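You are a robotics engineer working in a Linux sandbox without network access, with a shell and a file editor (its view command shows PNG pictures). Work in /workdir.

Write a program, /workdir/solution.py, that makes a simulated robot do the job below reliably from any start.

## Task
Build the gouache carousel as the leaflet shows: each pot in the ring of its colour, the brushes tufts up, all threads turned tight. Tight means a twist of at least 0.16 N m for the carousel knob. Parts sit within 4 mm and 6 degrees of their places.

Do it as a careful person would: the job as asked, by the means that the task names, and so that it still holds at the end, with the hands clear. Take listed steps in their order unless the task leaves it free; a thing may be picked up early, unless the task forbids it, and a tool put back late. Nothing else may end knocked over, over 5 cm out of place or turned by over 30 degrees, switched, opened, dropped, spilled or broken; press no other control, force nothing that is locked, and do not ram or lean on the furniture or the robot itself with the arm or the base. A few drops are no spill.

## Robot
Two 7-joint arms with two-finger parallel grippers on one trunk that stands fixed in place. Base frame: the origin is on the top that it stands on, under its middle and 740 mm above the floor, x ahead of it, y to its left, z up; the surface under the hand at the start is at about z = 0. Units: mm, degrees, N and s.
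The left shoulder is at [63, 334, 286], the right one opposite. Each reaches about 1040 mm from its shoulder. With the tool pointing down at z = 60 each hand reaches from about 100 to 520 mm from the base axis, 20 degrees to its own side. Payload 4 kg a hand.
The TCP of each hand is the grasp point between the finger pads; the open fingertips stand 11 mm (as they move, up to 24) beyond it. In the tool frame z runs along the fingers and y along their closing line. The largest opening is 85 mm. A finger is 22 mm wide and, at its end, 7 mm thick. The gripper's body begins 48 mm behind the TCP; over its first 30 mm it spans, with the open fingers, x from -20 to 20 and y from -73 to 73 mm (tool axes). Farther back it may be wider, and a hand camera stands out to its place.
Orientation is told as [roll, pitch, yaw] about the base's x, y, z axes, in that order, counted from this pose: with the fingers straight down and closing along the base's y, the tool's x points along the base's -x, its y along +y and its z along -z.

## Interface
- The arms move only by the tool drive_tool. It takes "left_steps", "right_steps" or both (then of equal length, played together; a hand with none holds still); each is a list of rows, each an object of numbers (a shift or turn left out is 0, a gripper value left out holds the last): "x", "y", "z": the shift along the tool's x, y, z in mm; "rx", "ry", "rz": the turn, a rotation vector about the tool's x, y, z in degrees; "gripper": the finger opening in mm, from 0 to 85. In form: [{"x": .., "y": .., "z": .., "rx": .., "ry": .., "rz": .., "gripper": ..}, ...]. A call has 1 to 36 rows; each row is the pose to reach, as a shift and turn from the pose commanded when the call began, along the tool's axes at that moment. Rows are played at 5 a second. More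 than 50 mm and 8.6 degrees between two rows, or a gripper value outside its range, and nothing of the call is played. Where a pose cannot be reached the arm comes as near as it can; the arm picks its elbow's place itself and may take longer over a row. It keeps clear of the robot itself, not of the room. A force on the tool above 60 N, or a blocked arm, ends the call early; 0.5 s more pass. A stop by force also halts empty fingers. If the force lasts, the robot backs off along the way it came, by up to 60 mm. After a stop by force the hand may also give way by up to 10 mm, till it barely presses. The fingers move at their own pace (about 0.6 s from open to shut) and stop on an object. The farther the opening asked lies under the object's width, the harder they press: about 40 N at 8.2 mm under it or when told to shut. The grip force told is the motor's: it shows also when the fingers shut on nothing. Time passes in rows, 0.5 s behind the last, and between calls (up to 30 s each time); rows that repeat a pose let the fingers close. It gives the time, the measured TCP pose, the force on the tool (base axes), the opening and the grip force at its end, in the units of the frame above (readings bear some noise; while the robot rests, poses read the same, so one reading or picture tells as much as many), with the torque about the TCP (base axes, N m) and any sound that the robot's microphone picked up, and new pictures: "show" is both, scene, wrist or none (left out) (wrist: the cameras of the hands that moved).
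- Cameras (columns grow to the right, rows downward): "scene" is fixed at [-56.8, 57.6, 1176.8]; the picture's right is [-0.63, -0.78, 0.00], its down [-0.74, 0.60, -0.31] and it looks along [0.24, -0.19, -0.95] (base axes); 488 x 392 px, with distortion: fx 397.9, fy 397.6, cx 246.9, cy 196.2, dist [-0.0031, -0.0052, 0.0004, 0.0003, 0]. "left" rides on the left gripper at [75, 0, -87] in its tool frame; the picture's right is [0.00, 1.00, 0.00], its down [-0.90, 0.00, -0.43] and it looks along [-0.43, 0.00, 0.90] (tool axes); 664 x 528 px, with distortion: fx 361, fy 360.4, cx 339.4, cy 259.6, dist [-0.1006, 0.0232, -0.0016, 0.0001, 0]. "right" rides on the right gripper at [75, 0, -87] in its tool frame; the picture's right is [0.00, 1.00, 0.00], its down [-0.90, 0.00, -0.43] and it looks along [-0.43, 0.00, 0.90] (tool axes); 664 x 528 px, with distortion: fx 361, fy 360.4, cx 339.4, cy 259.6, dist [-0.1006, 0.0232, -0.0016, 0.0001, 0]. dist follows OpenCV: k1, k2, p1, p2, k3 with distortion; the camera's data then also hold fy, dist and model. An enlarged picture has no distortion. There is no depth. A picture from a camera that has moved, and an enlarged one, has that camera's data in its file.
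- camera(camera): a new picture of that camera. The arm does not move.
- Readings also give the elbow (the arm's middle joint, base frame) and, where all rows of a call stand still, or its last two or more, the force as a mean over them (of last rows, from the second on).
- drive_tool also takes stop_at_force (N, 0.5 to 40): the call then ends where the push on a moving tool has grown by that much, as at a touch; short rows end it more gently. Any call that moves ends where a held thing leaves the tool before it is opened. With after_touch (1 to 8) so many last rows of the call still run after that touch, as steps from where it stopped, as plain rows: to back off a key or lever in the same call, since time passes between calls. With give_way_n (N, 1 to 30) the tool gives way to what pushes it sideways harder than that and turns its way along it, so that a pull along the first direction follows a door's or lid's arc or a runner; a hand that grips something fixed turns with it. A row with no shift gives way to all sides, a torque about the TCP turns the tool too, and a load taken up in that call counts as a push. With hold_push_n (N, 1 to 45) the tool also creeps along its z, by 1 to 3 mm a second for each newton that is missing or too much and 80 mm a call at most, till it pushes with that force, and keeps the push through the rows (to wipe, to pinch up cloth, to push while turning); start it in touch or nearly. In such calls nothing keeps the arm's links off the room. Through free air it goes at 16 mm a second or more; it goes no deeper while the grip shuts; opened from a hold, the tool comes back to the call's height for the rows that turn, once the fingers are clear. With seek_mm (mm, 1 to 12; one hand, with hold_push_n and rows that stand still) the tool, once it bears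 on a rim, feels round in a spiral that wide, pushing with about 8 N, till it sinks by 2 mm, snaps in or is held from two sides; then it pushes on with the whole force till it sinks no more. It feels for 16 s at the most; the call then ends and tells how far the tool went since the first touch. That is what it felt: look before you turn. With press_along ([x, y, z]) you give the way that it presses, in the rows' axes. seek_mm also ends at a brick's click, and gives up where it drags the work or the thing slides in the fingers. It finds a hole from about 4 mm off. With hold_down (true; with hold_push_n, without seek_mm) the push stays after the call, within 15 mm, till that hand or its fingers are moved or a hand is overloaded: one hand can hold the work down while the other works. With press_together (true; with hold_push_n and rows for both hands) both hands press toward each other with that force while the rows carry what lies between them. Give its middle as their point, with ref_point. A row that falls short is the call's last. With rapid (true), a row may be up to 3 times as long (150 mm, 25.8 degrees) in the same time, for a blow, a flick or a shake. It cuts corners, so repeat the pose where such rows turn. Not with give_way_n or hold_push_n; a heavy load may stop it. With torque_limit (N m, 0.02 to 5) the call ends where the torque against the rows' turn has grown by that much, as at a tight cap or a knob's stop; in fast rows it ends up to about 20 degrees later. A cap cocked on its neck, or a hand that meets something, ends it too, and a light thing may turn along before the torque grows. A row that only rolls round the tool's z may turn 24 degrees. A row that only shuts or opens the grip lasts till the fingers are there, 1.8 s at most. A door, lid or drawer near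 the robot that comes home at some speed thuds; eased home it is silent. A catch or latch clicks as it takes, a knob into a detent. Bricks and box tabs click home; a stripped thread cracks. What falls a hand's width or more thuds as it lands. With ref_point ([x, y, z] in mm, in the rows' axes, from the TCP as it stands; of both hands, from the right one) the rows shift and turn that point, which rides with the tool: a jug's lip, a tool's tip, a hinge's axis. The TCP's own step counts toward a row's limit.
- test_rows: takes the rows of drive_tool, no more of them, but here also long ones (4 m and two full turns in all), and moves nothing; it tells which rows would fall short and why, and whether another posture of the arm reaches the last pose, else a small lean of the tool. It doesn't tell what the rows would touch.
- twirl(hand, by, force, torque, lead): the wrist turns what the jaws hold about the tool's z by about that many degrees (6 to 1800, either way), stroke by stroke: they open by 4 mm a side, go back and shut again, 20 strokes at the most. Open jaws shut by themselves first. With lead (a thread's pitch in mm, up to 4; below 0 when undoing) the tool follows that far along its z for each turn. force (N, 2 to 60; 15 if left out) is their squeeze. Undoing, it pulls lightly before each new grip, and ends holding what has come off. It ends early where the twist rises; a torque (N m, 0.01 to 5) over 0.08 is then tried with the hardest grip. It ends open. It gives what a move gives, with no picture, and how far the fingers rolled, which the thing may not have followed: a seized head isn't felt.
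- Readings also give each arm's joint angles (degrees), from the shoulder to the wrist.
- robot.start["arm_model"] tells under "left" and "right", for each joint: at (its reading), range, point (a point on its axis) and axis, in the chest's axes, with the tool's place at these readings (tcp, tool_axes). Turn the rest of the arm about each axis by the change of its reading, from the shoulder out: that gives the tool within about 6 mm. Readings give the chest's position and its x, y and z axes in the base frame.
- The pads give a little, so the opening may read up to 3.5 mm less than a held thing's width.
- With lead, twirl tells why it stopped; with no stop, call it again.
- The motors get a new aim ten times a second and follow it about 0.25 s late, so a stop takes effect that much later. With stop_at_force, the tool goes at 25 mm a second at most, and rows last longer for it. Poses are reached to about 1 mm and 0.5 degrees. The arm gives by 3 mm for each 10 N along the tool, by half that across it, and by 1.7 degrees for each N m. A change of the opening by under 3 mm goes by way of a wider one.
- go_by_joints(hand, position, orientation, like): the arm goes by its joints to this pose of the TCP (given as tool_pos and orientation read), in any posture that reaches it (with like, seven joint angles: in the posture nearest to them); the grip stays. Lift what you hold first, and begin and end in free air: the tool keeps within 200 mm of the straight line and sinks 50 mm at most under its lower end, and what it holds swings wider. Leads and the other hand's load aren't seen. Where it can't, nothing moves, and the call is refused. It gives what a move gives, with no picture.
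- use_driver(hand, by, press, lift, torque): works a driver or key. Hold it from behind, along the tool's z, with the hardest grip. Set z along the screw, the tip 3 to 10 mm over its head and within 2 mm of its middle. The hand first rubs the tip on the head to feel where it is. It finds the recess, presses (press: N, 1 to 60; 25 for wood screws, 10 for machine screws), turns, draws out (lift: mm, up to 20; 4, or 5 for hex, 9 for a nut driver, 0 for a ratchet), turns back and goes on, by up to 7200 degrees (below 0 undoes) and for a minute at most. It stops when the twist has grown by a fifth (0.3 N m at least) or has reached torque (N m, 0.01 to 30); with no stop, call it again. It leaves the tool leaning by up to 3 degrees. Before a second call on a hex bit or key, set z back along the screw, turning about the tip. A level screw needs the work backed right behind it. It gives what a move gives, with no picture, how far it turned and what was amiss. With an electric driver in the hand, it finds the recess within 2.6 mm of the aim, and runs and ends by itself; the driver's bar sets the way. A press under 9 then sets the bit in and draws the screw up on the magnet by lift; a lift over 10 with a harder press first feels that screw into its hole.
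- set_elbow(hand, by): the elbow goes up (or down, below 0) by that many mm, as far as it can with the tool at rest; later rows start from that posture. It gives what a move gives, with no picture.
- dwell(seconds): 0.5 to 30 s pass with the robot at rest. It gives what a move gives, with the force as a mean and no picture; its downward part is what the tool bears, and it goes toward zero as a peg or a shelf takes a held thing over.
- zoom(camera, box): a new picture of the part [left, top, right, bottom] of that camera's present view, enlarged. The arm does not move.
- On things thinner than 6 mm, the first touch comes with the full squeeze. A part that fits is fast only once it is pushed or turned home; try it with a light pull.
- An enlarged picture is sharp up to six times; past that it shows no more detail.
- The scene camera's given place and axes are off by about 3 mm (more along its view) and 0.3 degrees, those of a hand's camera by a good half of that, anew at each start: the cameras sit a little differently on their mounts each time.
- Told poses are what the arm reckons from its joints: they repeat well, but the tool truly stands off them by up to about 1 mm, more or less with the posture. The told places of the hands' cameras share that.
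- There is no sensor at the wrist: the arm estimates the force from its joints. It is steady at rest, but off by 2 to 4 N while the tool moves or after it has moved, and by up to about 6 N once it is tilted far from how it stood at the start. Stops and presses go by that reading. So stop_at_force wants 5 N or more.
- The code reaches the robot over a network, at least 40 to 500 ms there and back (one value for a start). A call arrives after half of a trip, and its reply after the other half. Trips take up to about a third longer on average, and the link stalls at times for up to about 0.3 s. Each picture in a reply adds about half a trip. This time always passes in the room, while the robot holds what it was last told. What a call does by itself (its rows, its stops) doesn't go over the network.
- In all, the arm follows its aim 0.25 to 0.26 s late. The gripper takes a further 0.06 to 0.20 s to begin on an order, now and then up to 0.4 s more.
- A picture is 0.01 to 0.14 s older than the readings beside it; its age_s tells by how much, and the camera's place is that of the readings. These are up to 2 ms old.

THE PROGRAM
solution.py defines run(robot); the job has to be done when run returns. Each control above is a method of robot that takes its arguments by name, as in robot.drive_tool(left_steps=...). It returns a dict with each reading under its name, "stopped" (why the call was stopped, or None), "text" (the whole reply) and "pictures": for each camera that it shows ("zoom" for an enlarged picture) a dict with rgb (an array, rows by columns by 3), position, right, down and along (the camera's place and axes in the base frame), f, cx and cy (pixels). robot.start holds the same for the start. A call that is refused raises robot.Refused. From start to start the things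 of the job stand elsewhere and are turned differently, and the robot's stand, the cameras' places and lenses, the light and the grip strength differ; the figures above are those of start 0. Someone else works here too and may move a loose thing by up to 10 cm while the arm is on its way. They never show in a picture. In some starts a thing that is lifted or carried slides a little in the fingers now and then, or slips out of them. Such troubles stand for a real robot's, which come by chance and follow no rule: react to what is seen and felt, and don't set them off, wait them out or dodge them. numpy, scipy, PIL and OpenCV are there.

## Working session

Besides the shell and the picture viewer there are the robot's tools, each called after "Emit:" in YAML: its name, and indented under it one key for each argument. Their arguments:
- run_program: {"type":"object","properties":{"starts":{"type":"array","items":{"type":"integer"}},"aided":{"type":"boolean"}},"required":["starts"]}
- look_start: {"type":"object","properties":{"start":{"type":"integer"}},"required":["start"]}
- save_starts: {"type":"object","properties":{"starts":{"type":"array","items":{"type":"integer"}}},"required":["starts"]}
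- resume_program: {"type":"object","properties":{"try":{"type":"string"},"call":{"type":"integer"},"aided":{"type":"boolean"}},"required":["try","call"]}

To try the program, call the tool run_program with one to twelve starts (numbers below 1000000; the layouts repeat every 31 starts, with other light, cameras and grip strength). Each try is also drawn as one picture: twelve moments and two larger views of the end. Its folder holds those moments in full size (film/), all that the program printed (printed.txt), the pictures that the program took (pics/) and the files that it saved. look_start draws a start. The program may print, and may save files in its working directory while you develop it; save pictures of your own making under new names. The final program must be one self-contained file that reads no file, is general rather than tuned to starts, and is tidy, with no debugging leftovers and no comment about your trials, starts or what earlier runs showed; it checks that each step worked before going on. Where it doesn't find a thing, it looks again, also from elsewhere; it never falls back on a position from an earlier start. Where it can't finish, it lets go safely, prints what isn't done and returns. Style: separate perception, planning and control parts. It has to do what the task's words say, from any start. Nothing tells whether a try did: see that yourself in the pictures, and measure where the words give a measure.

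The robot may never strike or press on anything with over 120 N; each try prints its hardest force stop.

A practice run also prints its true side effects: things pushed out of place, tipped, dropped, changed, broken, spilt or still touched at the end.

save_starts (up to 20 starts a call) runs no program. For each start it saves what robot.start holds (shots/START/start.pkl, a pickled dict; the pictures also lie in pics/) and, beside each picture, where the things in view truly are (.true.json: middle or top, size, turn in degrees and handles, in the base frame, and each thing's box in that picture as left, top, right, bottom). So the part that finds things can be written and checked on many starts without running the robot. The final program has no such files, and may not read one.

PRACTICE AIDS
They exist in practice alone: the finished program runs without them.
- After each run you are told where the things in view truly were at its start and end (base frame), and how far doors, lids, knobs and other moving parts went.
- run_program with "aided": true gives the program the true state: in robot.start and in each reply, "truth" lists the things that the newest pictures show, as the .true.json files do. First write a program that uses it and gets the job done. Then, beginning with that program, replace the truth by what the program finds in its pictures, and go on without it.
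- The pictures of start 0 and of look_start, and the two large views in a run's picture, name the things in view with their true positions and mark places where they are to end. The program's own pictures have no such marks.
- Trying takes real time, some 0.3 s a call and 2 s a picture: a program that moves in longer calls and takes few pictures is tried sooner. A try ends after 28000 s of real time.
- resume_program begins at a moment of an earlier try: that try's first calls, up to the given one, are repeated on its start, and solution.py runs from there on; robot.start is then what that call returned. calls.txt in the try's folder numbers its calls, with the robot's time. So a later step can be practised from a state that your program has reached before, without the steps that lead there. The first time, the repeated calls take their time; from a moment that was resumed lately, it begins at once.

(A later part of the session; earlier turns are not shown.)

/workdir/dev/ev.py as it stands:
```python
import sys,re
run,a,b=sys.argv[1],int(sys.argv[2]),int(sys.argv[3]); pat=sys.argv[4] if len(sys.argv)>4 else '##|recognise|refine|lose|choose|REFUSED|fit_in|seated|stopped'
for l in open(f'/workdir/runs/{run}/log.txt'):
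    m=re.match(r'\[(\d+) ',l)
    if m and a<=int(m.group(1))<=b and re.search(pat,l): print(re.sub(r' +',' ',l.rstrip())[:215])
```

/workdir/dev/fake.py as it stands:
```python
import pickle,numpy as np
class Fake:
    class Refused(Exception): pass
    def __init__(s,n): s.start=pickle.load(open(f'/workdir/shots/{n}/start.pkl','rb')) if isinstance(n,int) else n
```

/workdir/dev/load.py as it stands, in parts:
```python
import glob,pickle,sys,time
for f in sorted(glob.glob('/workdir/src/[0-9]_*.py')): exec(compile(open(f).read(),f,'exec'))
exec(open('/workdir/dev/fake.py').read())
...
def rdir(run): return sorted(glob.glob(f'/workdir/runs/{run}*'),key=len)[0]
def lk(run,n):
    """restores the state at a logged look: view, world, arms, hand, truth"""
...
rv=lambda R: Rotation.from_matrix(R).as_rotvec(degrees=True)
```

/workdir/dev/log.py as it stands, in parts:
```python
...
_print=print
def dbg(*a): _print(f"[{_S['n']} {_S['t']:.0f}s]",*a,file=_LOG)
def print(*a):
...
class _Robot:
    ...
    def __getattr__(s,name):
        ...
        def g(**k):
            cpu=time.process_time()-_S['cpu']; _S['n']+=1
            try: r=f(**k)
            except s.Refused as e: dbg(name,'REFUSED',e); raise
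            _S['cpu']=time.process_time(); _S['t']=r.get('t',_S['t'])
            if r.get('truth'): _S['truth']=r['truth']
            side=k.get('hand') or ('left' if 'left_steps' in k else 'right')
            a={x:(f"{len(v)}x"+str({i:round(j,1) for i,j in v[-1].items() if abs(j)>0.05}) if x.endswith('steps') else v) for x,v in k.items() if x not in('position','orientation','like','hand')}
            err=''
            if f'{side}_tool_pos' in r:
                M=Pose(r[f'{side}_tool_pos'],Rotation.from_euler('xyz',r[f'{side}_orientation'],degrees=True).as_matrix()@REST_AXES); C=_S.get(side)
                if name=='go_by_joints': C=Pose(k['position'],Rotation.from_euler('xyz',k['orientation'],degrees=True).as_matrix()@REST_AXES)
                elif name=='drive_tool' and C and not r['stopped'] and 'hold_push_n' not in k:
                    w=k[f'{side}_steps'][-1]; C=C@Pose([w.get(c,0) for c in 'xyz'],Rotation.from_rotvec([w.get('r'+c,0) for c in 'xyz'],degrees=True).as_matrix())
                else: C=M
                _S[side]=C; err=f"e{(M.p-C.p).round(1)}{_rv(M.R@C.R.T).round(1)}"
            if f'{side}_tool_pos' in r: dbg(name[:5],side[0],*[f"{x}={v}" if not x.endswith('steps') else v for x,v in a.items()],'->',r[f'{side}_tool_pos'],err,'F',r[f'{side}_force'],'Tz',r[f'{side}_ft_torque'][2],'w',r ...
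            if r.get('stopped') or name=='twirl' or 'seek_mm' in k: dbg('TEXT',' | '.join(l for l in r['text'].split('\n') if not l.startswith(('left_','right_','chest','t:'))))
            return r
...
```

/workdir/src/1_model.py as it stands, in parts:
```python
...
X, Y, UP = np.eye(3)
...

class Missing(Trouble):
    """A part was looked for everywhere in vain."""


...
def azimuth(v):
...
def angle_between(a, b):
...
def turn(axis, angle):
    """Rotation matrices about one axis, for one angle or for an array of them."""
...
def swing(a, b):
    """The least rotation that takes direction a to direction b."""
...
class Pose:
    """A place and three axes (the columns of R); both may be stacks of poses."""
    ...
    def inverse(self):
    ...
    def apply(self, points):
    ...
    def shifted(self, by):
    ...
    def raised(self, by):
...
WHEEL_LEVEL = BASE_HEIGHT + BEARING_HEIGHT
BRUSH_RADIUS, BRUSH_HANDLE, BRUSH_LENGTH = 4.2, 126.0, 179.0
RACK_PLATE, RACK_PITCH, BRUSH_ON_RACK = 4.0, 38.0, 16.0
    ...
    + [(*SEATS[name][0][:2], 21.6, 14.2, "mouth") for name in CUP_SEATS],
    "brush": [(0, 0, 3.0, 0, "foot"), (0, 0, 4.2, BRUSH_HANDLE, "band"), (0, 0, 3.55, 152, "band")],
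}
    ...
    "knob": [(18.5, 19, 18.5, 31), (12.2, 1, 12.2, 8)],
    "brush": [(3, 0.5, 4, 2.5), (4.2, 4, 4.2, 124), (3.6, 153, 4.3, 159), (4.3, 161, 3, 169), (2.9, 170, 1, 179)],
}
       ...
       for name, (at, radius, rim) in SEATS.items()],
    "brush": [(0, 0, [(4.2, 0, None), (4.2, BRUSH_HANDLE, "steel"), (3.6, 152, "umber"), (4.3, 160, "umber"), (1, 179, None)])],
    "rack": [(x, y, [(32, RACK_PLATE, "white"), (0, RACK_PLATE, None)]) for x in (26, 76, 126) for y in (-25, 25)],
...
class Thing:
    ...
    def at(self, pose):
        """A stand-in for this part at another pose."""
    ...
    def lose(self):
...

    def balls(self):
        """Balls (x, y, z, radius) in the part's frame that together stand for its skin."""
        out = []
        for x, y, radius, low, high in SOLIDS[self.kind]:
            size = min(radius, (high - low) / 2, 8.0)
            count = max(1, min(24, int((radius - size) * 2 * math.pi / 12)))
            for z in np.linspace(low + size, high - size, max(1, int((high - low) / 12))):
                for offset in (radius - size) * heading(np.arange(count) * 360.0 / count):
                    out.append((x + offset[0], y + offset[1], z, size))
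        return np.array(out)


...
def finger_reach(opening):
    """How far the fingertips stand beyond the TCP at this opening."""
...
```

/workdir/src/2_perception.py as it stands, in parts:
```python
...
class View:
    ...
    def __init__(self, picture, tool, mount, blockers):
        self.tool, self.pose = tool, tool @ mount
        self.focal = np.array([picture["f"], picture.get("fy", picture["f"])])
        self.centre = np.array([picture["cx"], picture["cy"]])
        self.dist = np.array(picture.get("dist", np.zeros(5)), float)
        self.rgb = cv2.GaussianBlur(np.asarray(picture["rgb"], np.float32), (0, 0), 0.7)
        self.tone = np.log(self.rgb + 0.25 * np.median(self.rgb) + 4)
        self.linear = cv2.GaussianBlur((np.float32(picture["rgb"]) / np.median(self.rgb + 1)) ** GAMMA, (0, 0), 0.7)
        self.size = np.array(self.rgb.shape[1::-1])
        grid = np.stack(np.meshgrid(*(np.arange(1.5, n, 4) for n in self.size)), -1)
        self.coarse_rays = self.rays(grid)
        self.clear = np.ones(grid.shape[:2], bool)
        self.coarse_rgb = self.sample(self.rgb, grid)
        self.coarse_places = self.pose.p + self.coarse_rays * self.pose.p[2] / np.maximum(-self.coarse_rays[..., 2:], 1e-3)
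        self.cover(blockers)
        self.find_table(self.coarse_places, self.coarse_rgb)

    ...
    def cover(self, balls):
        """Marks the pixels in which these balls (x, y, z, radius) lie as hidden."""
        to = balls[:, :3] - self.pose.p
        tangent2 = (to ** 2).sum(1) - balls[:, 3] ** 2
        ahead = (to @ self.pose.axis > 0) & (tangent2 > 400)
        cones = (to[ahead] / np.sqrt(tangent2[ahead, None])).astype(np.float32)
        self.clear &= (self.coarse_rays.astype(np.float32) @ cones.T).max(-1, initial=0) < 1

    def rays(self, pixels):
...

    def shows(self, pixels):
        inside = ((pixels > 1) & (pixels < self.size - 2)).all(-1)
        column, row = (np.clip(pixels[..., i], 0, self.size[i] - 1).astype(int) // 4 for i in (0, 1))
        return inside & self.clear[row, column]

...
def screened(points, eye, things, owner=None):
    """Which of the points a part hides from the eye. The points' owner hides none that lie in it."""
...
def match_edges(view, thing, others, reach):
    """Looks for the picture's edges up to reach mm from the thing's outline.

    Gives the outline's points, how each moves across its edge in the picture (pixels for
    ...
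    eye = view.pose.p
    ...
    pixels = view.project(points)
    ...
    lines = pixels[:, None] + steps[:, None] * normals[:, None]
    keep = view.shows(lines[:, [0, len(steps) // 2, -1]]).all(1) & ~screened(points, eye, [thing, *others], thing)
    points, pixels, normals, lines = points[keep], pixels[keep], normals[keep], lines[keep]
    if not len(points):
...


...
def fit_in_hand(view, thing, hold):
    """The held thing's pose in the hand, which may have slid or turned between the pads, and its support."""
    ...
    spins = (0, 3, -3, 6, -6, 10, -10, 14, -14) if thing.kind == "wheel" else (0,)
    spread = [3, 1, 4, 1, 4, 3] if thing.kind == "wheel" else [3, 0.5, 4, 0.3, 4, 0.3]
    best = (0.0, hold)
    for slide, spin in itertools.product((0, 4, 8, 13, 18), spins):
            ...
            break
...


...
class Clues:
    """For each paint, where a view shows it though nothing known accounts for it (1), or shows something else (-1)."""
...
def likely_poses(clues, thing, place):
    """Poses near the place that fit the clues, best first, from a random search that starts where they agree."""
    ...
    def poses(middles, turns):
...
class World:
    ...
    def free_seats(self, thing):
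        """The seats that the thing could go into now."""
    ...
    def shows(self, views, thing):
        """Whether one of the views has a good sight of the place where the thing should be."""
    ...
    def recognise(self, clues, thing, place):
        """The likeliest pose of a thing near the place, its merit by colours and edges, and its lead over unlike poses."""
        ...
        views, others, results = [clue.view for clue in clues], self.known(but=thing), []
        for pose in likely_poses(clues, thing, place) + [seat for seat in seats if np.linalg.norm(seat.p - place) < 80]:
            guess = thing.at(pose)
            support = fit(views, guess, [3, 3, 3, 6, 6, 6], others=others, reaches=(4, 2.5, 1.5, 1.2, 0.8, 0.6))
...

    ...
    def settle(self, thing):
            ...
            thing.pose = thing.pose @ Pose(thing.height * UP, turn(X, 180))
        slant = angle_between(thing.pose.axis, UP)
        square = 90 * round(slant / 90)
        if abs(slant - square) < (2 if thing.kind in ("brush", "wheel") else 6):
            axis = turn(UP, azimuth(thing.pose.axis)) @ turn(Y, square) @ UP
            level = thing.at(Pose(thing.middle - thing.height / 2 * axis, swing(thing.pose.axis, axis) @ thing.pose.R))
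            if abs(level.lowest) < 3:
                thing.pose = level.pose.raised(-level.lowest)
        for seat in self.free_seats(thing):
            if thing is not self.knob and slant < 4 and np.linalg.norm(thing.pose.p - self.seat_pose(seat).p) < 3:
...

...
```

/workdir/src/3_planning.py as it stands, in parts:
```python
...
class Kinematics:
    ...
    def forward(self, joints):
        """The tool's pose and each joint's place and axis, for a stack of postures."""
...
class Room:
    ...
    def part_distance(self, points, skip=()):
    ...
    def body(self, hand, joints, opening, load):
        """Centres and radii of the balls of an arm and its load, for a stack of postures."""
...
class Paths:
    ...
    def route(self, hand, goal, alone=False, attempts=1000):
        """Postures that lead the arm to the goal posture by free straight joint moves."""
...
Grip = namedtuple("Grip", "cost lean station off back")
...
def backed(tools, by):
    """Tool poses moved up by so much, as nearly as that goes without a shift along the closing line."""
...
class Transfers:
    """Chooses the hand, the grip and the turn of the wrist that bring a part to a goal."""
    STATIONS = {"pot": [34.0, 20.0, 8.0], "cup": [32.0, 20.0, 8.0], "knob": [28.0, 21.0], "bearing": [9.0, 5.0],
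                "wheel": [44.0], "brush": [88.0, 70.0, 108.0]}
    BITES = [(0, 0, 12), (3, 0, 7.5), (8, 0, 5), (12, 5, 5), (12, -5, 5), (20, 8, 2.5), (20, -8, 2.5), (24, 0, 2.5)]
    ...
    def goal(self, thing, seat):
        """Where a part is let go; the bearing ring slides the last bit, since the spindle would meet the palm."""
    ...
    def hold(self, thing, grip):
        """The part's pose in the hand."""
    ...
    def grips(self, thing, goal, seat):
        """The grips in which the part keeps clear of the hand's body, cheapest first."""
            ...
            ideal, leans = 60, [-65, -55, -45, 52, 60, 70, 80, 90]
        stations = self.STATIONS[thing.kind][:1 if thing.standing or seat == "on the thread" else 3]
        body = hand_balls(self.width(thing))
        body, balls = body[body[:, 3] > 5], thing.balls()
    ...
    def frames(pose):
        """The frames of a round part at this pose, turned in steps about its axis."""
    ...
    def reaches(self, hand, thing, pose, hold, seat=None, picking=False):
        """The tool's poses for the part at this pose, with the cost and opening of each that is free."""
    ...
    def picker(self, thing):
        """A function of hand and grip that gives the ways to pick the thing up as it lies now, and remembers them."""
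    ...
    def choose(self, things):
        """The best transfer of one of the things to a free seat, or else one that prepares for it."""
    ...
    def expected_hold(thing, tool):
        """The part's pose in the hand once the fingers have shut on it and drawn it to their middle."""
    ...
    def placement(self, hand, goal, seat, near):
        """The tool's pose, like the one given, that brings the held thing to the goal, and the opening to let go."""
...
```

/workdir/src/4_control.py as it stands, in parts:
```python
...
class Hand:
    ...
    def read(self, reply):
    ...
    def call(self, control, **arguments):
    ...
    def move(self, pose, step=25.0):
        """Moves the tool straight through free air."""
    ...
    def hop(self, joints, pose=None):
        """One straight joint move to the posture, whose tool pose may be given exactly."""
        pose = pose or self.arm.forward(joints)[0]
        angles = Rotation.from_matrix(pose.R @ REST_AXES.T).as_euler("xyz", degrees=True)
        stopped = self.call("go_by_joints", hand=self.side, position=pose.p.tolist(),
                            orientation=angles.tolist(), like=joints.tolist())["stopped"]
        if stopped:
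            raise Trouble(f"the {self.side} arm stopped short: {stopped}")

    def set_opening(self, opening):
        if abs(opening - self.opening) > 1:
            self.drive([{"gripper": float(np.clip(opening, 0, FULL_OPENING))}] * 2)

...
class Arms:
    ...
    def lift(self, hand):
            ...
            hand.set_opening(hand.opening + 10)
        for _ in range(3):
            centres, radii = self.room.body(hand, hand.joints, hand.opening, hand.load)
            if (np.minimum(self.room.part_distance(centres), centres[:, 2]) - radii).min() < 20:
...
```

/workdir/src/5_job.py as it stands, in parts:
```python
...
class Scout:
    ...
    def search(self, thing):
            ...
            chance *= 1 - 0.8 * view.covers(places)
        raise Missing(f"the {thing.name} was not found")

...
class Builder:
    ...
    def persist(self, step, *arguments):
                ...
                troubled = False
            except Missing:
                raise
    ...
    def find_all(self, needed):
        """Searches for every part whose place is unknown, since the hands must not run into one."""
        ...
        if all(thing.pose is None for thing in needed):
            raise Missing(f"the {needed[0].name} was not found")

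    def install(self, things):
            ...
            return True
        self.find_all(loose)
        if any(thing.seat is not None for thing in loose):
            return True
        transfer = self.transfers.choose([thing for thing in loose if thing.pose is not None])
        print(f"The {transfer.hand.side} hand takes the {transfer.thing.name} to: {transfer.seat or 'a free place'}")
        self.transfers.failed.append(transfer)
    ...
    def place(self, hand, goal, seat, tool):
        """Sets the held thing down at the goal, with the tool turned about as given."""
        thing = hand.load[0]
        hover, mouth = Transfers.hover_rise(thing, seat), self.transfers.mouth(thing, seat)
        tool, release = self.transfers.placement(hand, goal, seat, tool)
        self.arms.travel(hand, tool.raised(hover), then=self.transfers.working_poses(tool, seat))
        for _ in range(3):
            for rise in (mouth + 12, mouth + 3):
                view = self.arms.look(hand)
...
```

View /workdir/view/x.png

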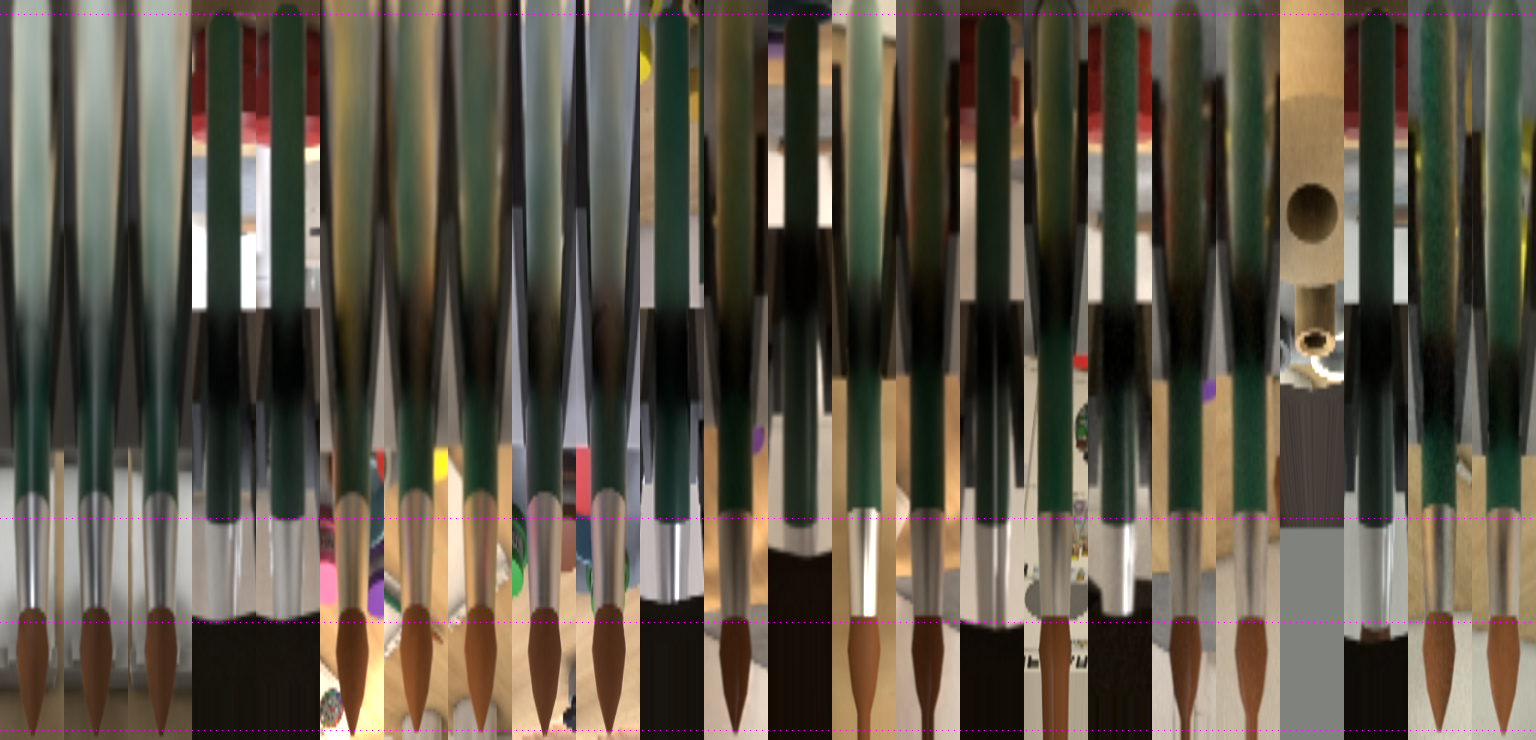

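```bash
cd /workdir && cat > dev/t32.py <<'E'
exec(open('/workdir/dev/load.py').read())
for run,n0,n in (('015_start21',622,627),('015_start3',728,733)):
    v,W,A,h,tr=lk(run,n); T=Transfers(A.room,A.paths)
    b=min((b for b in W.brushes if b.seat is None),key=lambda b:np.linalg.norm(b.middle-h.pose.p))
    pick=backed(h.pose,-36); hold=T.expected_hold(b,pick); b.lose(); h.load=(b,hold); h.opening=9
    up=backed(pick,105); h.joints=h.arm.inverse(up)[0]; h.pose=up; seat=W.free_seats(b)[0]
    tools,costs,_=T.reaches(h,b,T.goal(b,seat),hold,seat)
    print(run,'from',h.joints.round(),up.p.round(),h.arm.limits.T)
    for i in np.argsort(costs)[:1]:
        g=h.arm.inverse(tools[i].raised(62))[0]
        for q in A.paths.route(h,g,True): print('   ',q.round(),h.arm.forward(q)[0].p.round(),h.arm.inverse(h.arm.forward(q)[0])[1].round())
E
OMP_NUM_THREADS=1 python3 dev/t32.py; python3 dev/ev.py 015_start10 40 135 '##|recognise|lose|refine|choose|stopped in' | cut -c1-200;  OMP_NUM_THREADS=1 python3 dev/v.py 3 0.75 015_start10:50,53,62,64,80,97
```

```text
015_start21 from [-38.  22.   0. 134. -33.  54. 141.] [272. 324. 138.] [[-175. -126. -175.    2. -175. -117. -175.]
 [ 175.  126.  175.  145.  175.  117.  175.]]
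    [ -8.  26.   0. 137. -72.  59. -20.] [333. 111. 187.] 8.0
015_start3 from [ 34.  22.   0. 118.  -7.  49. -30.] [303. 126. 133.] [[-175. -126. -175.    2. -175. -117. -175.]
 [ 175.  126.  175.  145.  175.  117.  175.]]
    [ 25.  48.   0.  78. -67. 103. 131.] [ 341. -108.  326.] 14.0
    [ 25.  63.   0.  79. -64.  97. 146.] [ 342. -107.  176.] 20.0
[40 128s] choose cost 25 lean 12/12 opening 67.0
[40 128s] ## The left hand takes the bearing ring to: on the base
[44 143s] refine [117.74 114.4 0. ] truth [[118.0, 114.0, 5.0]] mid [117.74 114.4 5. ]
[46 146s] lose bearing ring [117.74 114.4 5. ] refine
[46 146s] ## Trouble: the bearing ring is not where it was
[52 160s] recognise bearing ring n1 at [155.94 70.79 19.66] -> mid [154.81 68.06 4.96] axis [-0.13 0.03 0.99] merit 1.56 lead 1.56 truth [('bearing ring', [155.0, 68.0, 5.0])]
[55 169s] recognise bearing ring n2 at [154.81 68.06 4.96] -> mid [154.53 69.24 10.22] axis [ 0.21 0.04 -0.98] merit 1.18 lead 1.18 truth [('bearing ring', [155.0, 68.0, 5.0])]
[58 178s] recognise bearing ring n3 at [154.53 69.24 10.22] -> mid [154.59 67.37 10.12] axis [-0.2 0.12 0.97] merit 1.05 lead 1.05 truth [('bearing ring', [155.0, 68.0, 5.0])]
[58 178s] choose cost 34 lean 13/0 opening 67.0
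[58 178s] ## The right hand takes the bearing ring to: on the base
[62 193s] refine [156.3 66.88 5.25] truth [[155.0, 68.0, 5.0]] mid [155.3 67.47 10.12]
[64 197s] lose bearing ring [155.3 67.47 10.12] refine
[64 197s] ## Trouble: the bearing ring is not where it was
[69 208s] recognise bearing ring n1 at [154.79 67.8 19.99] -> mid [154.78 68.1 5.08] axis [ 0.14 0.02 -0.99] merit 1.60 lead 1.60 truth [('bearing ring', [155.0, 68.0, 5.0])]
[72 218s] recognise bearing ring n2 at [154.78 68.1 5.08] -> mid [155.28 68.42 9.66] axis [-0.2 0.13 0.97] merit 1.12 lead 1.12 truth [('bearing ring', [155.0, 68.0, 5.0])]
[74 224s] recognise bearing ring n3 at [155.28 68.42 9.66] -> mid [154.18 67.28 9.66] axis [ 0.22 0. -0.98] merit 1.09 lead 1.09 truth [('bearing ring', [155.0, 68.0, 5.0])]
[74 224s] choose cost 44 lean 1/12 opening 67.0
[74 224s] ## The right hand takes the bearing ring to: on the base
[78 244s] refine [155.73 69.04 4.78] truth [[155.0, 68.0, 5.0]] mid [154.64 69.04 9.66]
[80 247s] refine [156.14 69.06 4.78] truth [[155.0, 68.0, 5.0]] mid [155.05 69.06 9.66]
[82 252s] lose bearing ring [155.05 69.06 9.66] pick
[82 252s] ## Trouble: the fingers shut to 44 mm on the bearing ring
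[88 263s] recognise bearing ring n1 at [160.37 67.72 19.99] -> mid [154.79 69.06 6.08] axis [-0.13 -0.02 0.99] merit 1.60 lead 1.60 truth [('bearing ring', [154.0, 69.0, 5.0])]
[91 274s] recognise bearing ring n2 at [154.79 69.06 6.08] -> mid [154.84 69.81 10.76] axis [-0.21 -0.07 0.97] merit 1.15 lead 1.15 truth [('bearing ring', [154.0, 69.0, 5.0])]
[94 284s] recognise bearing ring n3 at [154.84 69.81 10.76] -> mid [154.54 68.14 11. ] axis [-0.19 0.13 0.97] merit 1.07 lead 1.07 truth [('bearing ring', [154.0, 69.0, 5.0])]
[94 284s] choose cost 43 lean 11/24 opening 67.0
[94 284s] ## The left hand takes the bearing ring to: on the base
[97 298s] lose bearing ring [154.54 68.14 11. ] update
[97 298s] ## Trouble: the bearing ring is not where it was
[102 308s] recognise bearing ring n1 at [155.99 69. 19.99] -> mid [154.58 68.67 5.31] axis [-0.05 0. 1. ] merit 1.47 lead 1.47 truth [('bearing ring', [154.0, 69.0, 5.0])]
[105 320s] recognise bearing ring n2 at [154.58 68.67 5.31] -> mid [154.3 68.89 4.08] axis [-0. -0. 1.] merit 1.50 lead 1.50 truth [('bearing ring', [154.0, 69.0, 5.0])]
[107 327s] recognise bearing ring n3 at [154.3 68.89 4.08] -> mid [154.32 68.81 4.06] axis [-0. -0. 1.] merit 1.50 lead 1.50 truth [('bearing ring', [154.0, 69.0, 5.0])]
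[107 327s] choose cost 48 lean 0/0 opening 67.0
[107 327s] ## The right hand takes the bearing ring to: on the base
[110 340s] refine [154.7 69.35 0. ] truth [[154.0, 69.0, 5.0]] mid [154.7 69.35 5. ]
[112 343s] refine [154.3 69.4 0. ] truth [[154.0, 69.0, 5.0]] mid [154.3 69.4 5. ]
[114 348s] lose bearing ring [154.3 69.4 5. ] pick
[117 354s] ## DROP bearing ring at [318. -1. 123.]
[120 359s] ## Trouble: the bearing ring slipped out of the fingers
[125 368s] recognise bearing ring n1 at [306.22 15.46 33.86] -> mid [304.63 8.07 17.69] axis [-0.07 -0.01 -1. ] merit 1.50 lead 1.50 truth [('bearing ring', [305.0, 8.0, 19.0])]
[127 374s] recognise bearing ring n2 at [304.63 8.07 17.69] -> mid [304.67 8.19 18.33] axis [ 0.03 -0.06 1. ] merit 1.30 lead 1.30 truth [('bearing ring', [305.0, 8.0, 19.0])]
[130 381s] recognise bearing ring n3 at [304.67 8.19 18.33] -> mid [304.85 7.95 18.61] axis [ 0. -0.01 1. ] merit 1.45 lead 1.45 truth [('bearing ring', [305.0, 8.0, 19.0])]
[130 381s] choose cost 33 lean 1/0 opening 67.0
[130 381s] ## The left hand takes the bearing ring to: on the base
[134 395s] refine [304.47 7.88 13.61] truth [[305.0, 8.0, 19.0]] mid [304.47 7.82 18.61]
```

View /workdir/view/x.png

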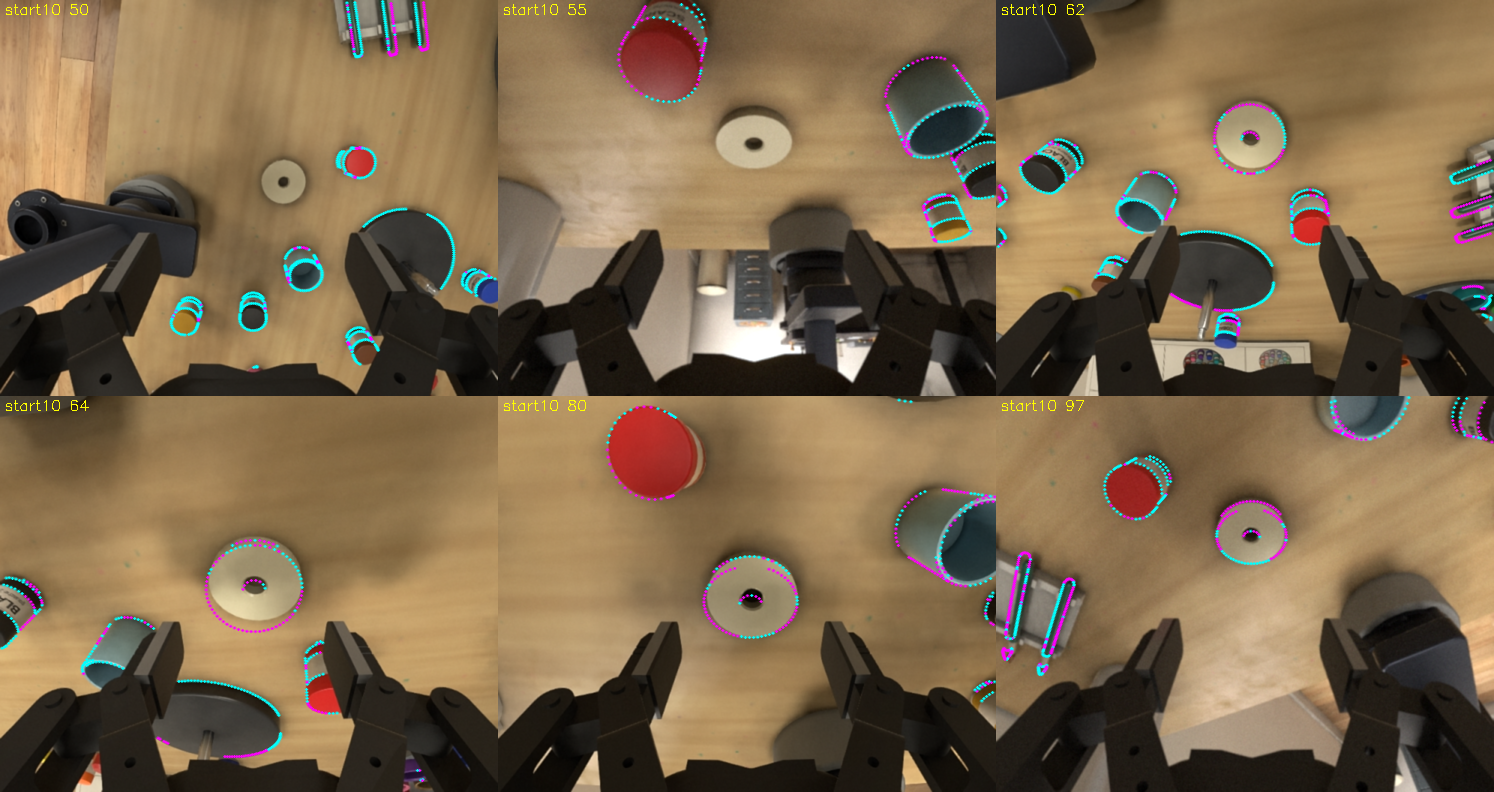

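```bash
cd /workdir && cat > dev/ed.py <<'E'
def sub(f,a,b,n=1):
    s=open(f).read(); assert s.count(a)==n,(f,a,s.count(a)); open(f,'w').write(s.replace(a,b))
M,P,L,C,J=('/workdir/src/'+x for x in ('1_model.py','2_perception.py','3_planning.py','4_control.py','5_job.py'))
E
python3 - <<'E'
exec(open('/workdir/dev/ed.py').read())
# brush profile
sub(M,'BRUSH_RADIUS, BRUSH_HANDLE, BRUSH_LENGTH = 4.2, 126.0, 179.0','BRUSH_RADIUS, BRUSH_HANDLE, BRUSH_LENGTH = 4.5, 126.0, 180.0')
sub(M,'[(0, 0, 3.0, 0, "foot"), (0, 0, 4.2, BRUSH_HANDLE, "band"), (0, 0, 3.55, 152, "band")]','[(0, 0, 3.0, 0.3, "foot"), (0, 0, 4.45, BRUSH_HANDLE, "band"), (0, 0, 3.7, 152, "band")]')
sub(M,'[(3, 0.5, 4, 2.5), (4.2, 4, 4.2, 124), (3.6, 153, 4.3, 159), (4.3, 161, 3, 169), (2.9, 170, 1, 179)]','[(3, 0.5, 4.2, 2.5), (4.45, 4, 4.45, 124), (3.8, 153, 4.4, 159), (4.4, 161, 3.1, 169), (3, 170, 0.8, 179)]')
sub(M,'[(4.2, 0, None), (4.2, BRUSH_HANDLE, "steel"), (3.6, 152, "umber"), (4.3, 160, "umber"), (1, 179, None)]','[(4.5, 0, None), (4.5, BRUSH_HANDLE, "steel"), (3.7, 152, "umber"), (4.4, 160, "umber"), (1, 179, None)]')
sub(M,'''class Missing(Trouble):
    """A part was looked for everywhere in vain."""''','''class Impasse(Trouble):
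    """As things stand, it is of no use to try the step again."""''')
sub(M,'''    def balls(self):
''','''    def squared(self):
        """A stand-in turned about its middle till it stands or lies squarely."""
        axis = turn(UP, azimuth(self.pose.axis)) @ turn(Y, 90 * round(angle_between(self.pose.axis, UP) / 90)) @ UP
        return self.at(Pose(self.middle - self.height / 2 * axis, swing(self.pose.axis, axis) @ self.pose.R))

    def balls(self):
''')
# depth-aware cover
sub(P,'''        self.clear = np.ones(grid.shape[:2], bool)
''','''        self.range = np.full(grid.shape[:2], np.inf, np.float32)
''')
sub(P,'''        """Marks the pixels in which these balls (x, y, z, radius) lie as hidden."""''','''        """Notes the pixels in which these balls (x, y, z, radius) lie, and how far off they are."""''')
sub(P,'''        self.clear &= (self.coarse_rays.astype(np.float32) @ cones.T).max(-1, initial=0) < 1
''','''        near = np.float32(np.linalg.norm(to, axis=1) - balls[:, 3])[ahead]
        ranges = np.where(self.coarse_rays.astype(np.float32) @ cones.T < 1, np.inf, near)
        self.range = np.minimum(self.range, ranges.min(-1, initial=np.inf))

    @property
    def clear(self):
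        return np.isinf(self.range)
''')
sub(P,'''    def shows(self, pixels):
''','''    def shows(self, pixels, distance=np.inf):
        """Which of the pixels lie in the picture and are not covered within this distance."""
''')
sub(P,'return inside & self.clear[row, column]','return inside & (self.range[row, column] >= distance)')
sub(P,'''    keep = view.shows(lines[:, [0, len(steps) // 2, -1]]).all(1) & ~screened(points, eye, [thing, *others], thing)
''','''    keep = view.shows(lines[:, [0, len(steps) // 2, -1]], np.linalg.norm(points - eye, axis=1)[:, None] + 60).all(1)
    keep &= ~screened(points, eye, [thing, *others], thing)
''')
sub(P,'''    spread = [3, 1, 4, 1, 4, 3] if thing.kind == "wheel" else [3, 0.5, 4, 0.3, 4, 0.3]
''','''    spread = [3, 1, 4, 1, 4, 3] if thing.kind == "wheel" else [3, 0.5, 4, 0.3, {"brush": 0.7, "knob": 1.5}.get(thing.kind, 4), 0.3]
''')
sub(P,'''        for pose in likely_poses(clues, thing, place) + [seat for seat in seats if np.linalg.norm(seat.p - place) < 80]:
''','''        poses = likely_poses(clues, thing, place)
        levelled = [thing.at(pose).squared() for pose in poses[:4]]
        poses += [guess.pose.raised(-guess.lowest) for guess in levelled if guess.lowest < 15]
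        for pose in poses + [seat for seat in seats if np.linalg.norm(seat.p - place) < 80]:
''')
sub(P,'''        slant = angle_between(thing.pose.axis, UP)
        square = 90 * round(slant / 90)
        if abs(slant - square) < (2 if thing.kind in ("brush", "wheel") else 6):
            axis = turn(UP, azimuth(thing.pose.axis)) @ turn(Y, square) @ UP
            level = thing.at(Pose(thing.middle - thing.height / 2 * axis, swing(thing.pose.axis, axis) @ thing.pose.R))
            if abs(level.lowest) < 3:
                thing.pose = level.pose.raised(-level.lowest)
''','''        slant, square = angle_between(thing.pose.axis, UP), thing.squared()
        if angle_between(thing.pose.axis, square.pose.axis) < (2 if thing.kind in ("brush", "wheel") else 6) and abs(square.lowest) < 3:
            thing.pose = square.pose.raised(-square.lowest)
''')
sub(L,'''        stations = self.STATIONS[thing.kind][:1 if thing.standing or seat == "on the thread" else 3]
''','''        stations = self.STATIONS[thing.kind][:1 if thing.standing or seat == "on the thread" else 3 if seat else None]
''')
sub(L,'"brush": [88.0, 70.0, 108.0]}','"brush": [88.0, 70.0, 108.0, 124.0, 50.0, 141.0, 30.0, 14.0]}')
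sub(C,'''        """One straight joint move to the posture, whose tool pose may be given exactly."""''','''        """One straight joint move to the posture, whose tool pose may be given exactly; if refused, in pieces."""''')
sub(C,'''        stopped = self.call("go_by_joints", hand=self.side, position=pose.p.tolist(),
                            orientation=angles.tolist(), like=joints.tolist())["stopped"]
''','''        try:
            stopped = self.call("go_by_joints", hand=self.side, position=pose.p.tolist(),
                                orientation=angles.tolist(), like=joints.tolist())["stopped"]
        except NoWay:
            for posture in np.linspace(self.joints, joints, 2 + int(np.abs(joints - self.joints).max() / 20))[1:-1]:
                self.move(self.arm.forward(posture)[0])
            return self.move(pose)
''')
sub(J,'raise Missing(f"the {thing.name} was not found")','raise Impasse(f"the {thing.name} was not found")')
sub(J,'raise Missing(f"the {needed[0].name} was not found")','raise Impasse(f"the {needed[0].name} was not found")')
sub(J,'except Missing:','except Impasse:',2)
sub(J,'''        self.find_all(loose)
        if any(thing.seat is not None for thing in loose):
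            return True
        transfer = self.transfers.choose([thing for thing in loose if thing.pose is not None])
        print''','''        for second_look in (False, True):
            self.find_all(loose)
            if any(thing.seat is not None for thing in loose):
                return True
            try:
                transfer = self.transfers.choose([thing for thing in loose if thing.pose is not None])
                break
            except NoWay as trouble:
                if second_look:
                    raise Impasse(trouble) from trouble
                for thing in loose:
                    thing.lose()
        print''')
sub(J,'''        for _ in range(3):
            for rise in (mouth + 12, mouth + 3):''','''        for sidestep in (0, 0, 3.5, -3.5, 7, -7):
            for rise in (mouth + 12, mouth + 3):''')
sub(J,'''                tool, release = self.transfers.placement(hand, goal, seat, tool)
                hand.move(tool.raised(rise), step=15.0)
''','''                tool, release = self.transfers.placement(hand, goal, seat, tool)
                tool = tool.shifted(sidestep * np.cross(tool.R[:, 1], UP))
                hand.move(tool.raised(rise), step=15.0)
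''')
sub(J,'''        """Sets the held thing down at the goal, with the tool turned about as given."""''','''        """Sets the held thing down at the goal, with the tool turned about as given.

        If it meets a rim, further tries step aside along the one way in which the camera judges poorly."""''')
sub('/workdir/dev/log.py',"dbg(name,'REFUSED',e); raise","dbg(name,'REFUSED',e,k if name!='drive_tool' else '',_S.get('q')); _print(_S['n'],'REFUSED'); raise")
sub('/workdir/dev/log.py',"            if r.get('truth')","            _S['q']=(r.get('left_joint angles'),r.get('right_joint angles'))\n            if r.get('truth')")
E
cat > dev/t33.py <<'E'
exec(open('/workdir/dev/load.py').read())
import re
for run in ('012_start4','014_start15','014_start1','014_start7','015_start3','015_start10','015_start18'):
    L=open(rdir(run)+'/log.txt').read().split('\n'); ns=[]; arm=False
    for l in L:
        if 'takes the brush' in l: arm=True
        if arm and 'fit_in_hand' in l: ns.append(int(l[1:].split()[0])); arm=False
    for n in ns:
        v,W,A,h,tr=lk(run,n); b,hold=h.load
        if b.kind!='brush': continue
        H,s=fit_in_hand(v,b,hold); d=H.p-hold.p; print(run[4:],n,hold.p[[0,2]].round(),f'{s:.2f} along {d@hold.axis:.1f} perp {d@np.cross(Y,hold.axis):.1f} lat {d[1]:.1f} rot {rv(H.R@hold.R.T)[1]:.1f}')
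def rec(run,ns,name,place):
    C=[]
    for n in ns:
        v,W,A,h,tr=lk(run,n); t=[t for t in W.parts if t.name==name and t.pose is None][0]; C.append(Clues(v,W,t)); t0=time.time()
        p,m,l=W.recognise(C,t,np.array(place)); print(n,t.at(p).middle,p.axis,round(m,2),round(l,2),round(time.time()-t0,1)); place=t.at(p).middle
rec('015_start10',(52,55,58),'bearing ring',[156,71,20.]); rec('015_start10',(88,91,94),'bearing ring',[160,68,20.]); rec('015_start21',(616,619,622),'brush',[366,226,4.])
v,W,A,h,tr=lk('015_start21',685); T=Transfers(A.room,A.paths); b=[b for b in W.brushes if b.seat is None][0]; t0=time.time()
t=T.choose([b]); print(t.thing.name,t.cost,t.pick.p,t.goal.p,time.time()-t0)
E
OMP_NUM_THREADS=1 python3 dev/t33.py
```

```text
start4 396 [-77.  63.] 0.82 along -0.5 perp 0.6 lat -0.0 rot -0.6
start4 418 [-76.  63.] 0.86 along -0.8 perp 0.4 lat -0.0 rot -0.5
start4 455 [-76.  64.] 0.82 along -1.2 perp 0.2 lat -0.1 rot -0.5
start15 469 [76. 56.] 0.94 along -0.1 perp 0.5 lat 0.0 rot 0.0
start15 493 [75. 57.] 0.92 along -1.3 perp -0.1 lat 0.1 rot 0.1
start1 454 [-76.  64.] 0.86 along -0.3 perp 0.6 lat -0.0 rot -0.5
start1 473 [-76.  63.] 0.85 along -0.9 perp 0.7 lat 0.1 rot -0.5
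start1 496 [-76.  64.] 0.85 along -1.3 perp 0.5 lat 0.0 rot -0.5
start7 481 [-76.  64.] 0.80 along -0.1 perp 0.9 lat -0.0 rot -0.5
start7 501 [-76.  64.] 0.96 along -0.3 perp 1.1 lat 0.0 rot -0.4
start7 522 [67. 70.] 0.97 along -0.1 perp -0.4 lat -0.0 rot 0.0
start3 668 [-86.  33.] 0.67 along -0.0 perp -0.9 lat -0.2 rot -0.1
start3 695 [55. 51.] 0.89 along 0.3 perp 0.8 lat -0.4 rot 0.1
start3 741 [-79.  37.] 0.82 along -1.0 perp -0.4 lat -0.0 rot -0.5
start3 764 [-78.  38.] 0.70 along -1.0 perp 0.2 lat -0.3 rot -0.0
start3 786 [71. 60.] 0.86 along 0.0 perp 0.1 lat -0.4 rot -0.0
start10 707 [-69.  30.] 0.72 along -0.8 perp 0.3 lat -0.1 rot -0.1
start10 734 [72. 60.] 0.87 along -0.0 perp -0.2 lat 0.1 rot 0.0
start10 758 [-79.  37.] 0.76 along -0.4 perp -0.7 lat 0.3 rot -0.3
start10 778 [-79.  37.] 0.77 along -0.6 perp -0.9 lat -0.2 rot -0.3
start18 641 [72. 59.] 0.94 along 0.2 perp -0.1 lat -0.2 rot -0.0
start18 661 [-94.  37.] 0.77 along -0.9 perp -0.4 lat -0.3 rot -0.2
start18 682 [-98.  41.] 0.82 along -0.1 perp 0.6 lat -0.1 rot -0.2
52 [154.57  68.12   3.57] [-0.  0. -1.] 1.62 1.62 0.8
55 [154.55  67.86   4.88] [-0. -0.  1.] 1.57 1.57 1.4
58 [154.63  67.9    5.03] [-0.01 -0.    1.  ] 1.52 1.52 2.0
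88 [154.52  69.     4.01] [-0.   -0.01 -1.  ] 1.65 1.65 0.7
91 [154.5   68.86   5.2 ] [-0.01 -0.01  1.  ] 1.57 1.57 1.4
94 [154.36  68.85   5.12] [-0. -0.  1.] 1.48 1.48 2.3
616 [351.27 219.72   2.24] [ 0.89  0.46 -0.  ] 1.42 0.64 1.0
619 [350.52 219.3    5.27] [ 0.89  0.46 -0.01] 1.3 0.52 1.7
622 [351.71 220.07   5.44] [ 0.89  0.47 -0.  ] 1.36 0.52 2.5Traceback (most recent call last):
  File "/workdir/dev/t33.py", line 19, in <module>
    t=T.choose([b]); print(t.thing.name,t.cost,t.pick.p,t.goal.p,time.time()-t0)
  File "/workdir/src/3_planning.py", line 558, in choose
    raise NoWay(f"there is no way to bring the {things[0].name} to its place")
NoWay: there is no way to bring the brush to its place
```

```bash
cd /workdir && cat > dev/t34.py <<'E'
exec(open('/workdir/dev/load.py').read())
v,W,A,h,tr=lk('015_start21',685); T=Transfers(A.room,A.paths); b=[b for b in W.brushes if b.seat is None][0]; R=A.room
print(b.pose.p,b.pose.axis,b.lowest,W.rack.pose.p,azimuth(W.rack.pose.R[:,0]))
pk=T.picker(b); print(sorted({(g.station) for g in T.grips(b,b.pose,None) for hh in A.hands if len(pk(hh,g)[1])}))
for st in (30,88,124,141):
    g=Grip(0,90,st,0,2.5); tools=T.frames(b.pose)@T.hold(b,g).inverse(); i=tools.axis[:,2].argmin(); tool=tools[i]
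    corners=tool.apply([(x*11,y*(14/2+7),finger_reach(9)) for x in(-1,1) for y in (-1,1)])
    for hh in A.hands:
        q,sp=hh.arm.inverse(tool); c,r=R.body(hh,q,14,None); gp=R.part_distance(c,(b,))-r; k=gp.argmin()
        print(st,hh.side,'spare',sp.round(),'corner',corners[:,2].min().round(1),'gap',gp[k].round(1),c[k].round(),r[k])
E
OMP_NUM_THREADS=1 python3 dev/t34.py
```

```text
[271.82 177.3    4.2 ] [ 0.88  0.47 -0.  ] -0.300000000000054 [269.27 227.54   0.  ] 100.796058889122
[]
30 left spare -2.0 corner 1.7 gap -6.4 [323. 158.  63.] 8.0
30 right spare 37.0 corner 1.7 gap -6.2 [324. 155.  72.] 8.0
88 left spare 3.0 corner 1.7 gap 20.0 [367. 168.  82.] 8.0
88 right spare 45.0 corner 1.7 gap 22.1 [366. 170.  82.] 8.0
124 left spare 6.0 corner 1.7 gap 34.6 [399. 185.  82.] 8.0
124 right spare 38.0 corner 1.7 gap 36.0 [401. 182.  92.] 8.0
141 left spare 8.0 corner 1.7 gap 46.8 [417. 187.  92.] 8.0
141 right spare 33.0 corner 1.7 gap 47.9 [416. 190.  92.] 8.0
```

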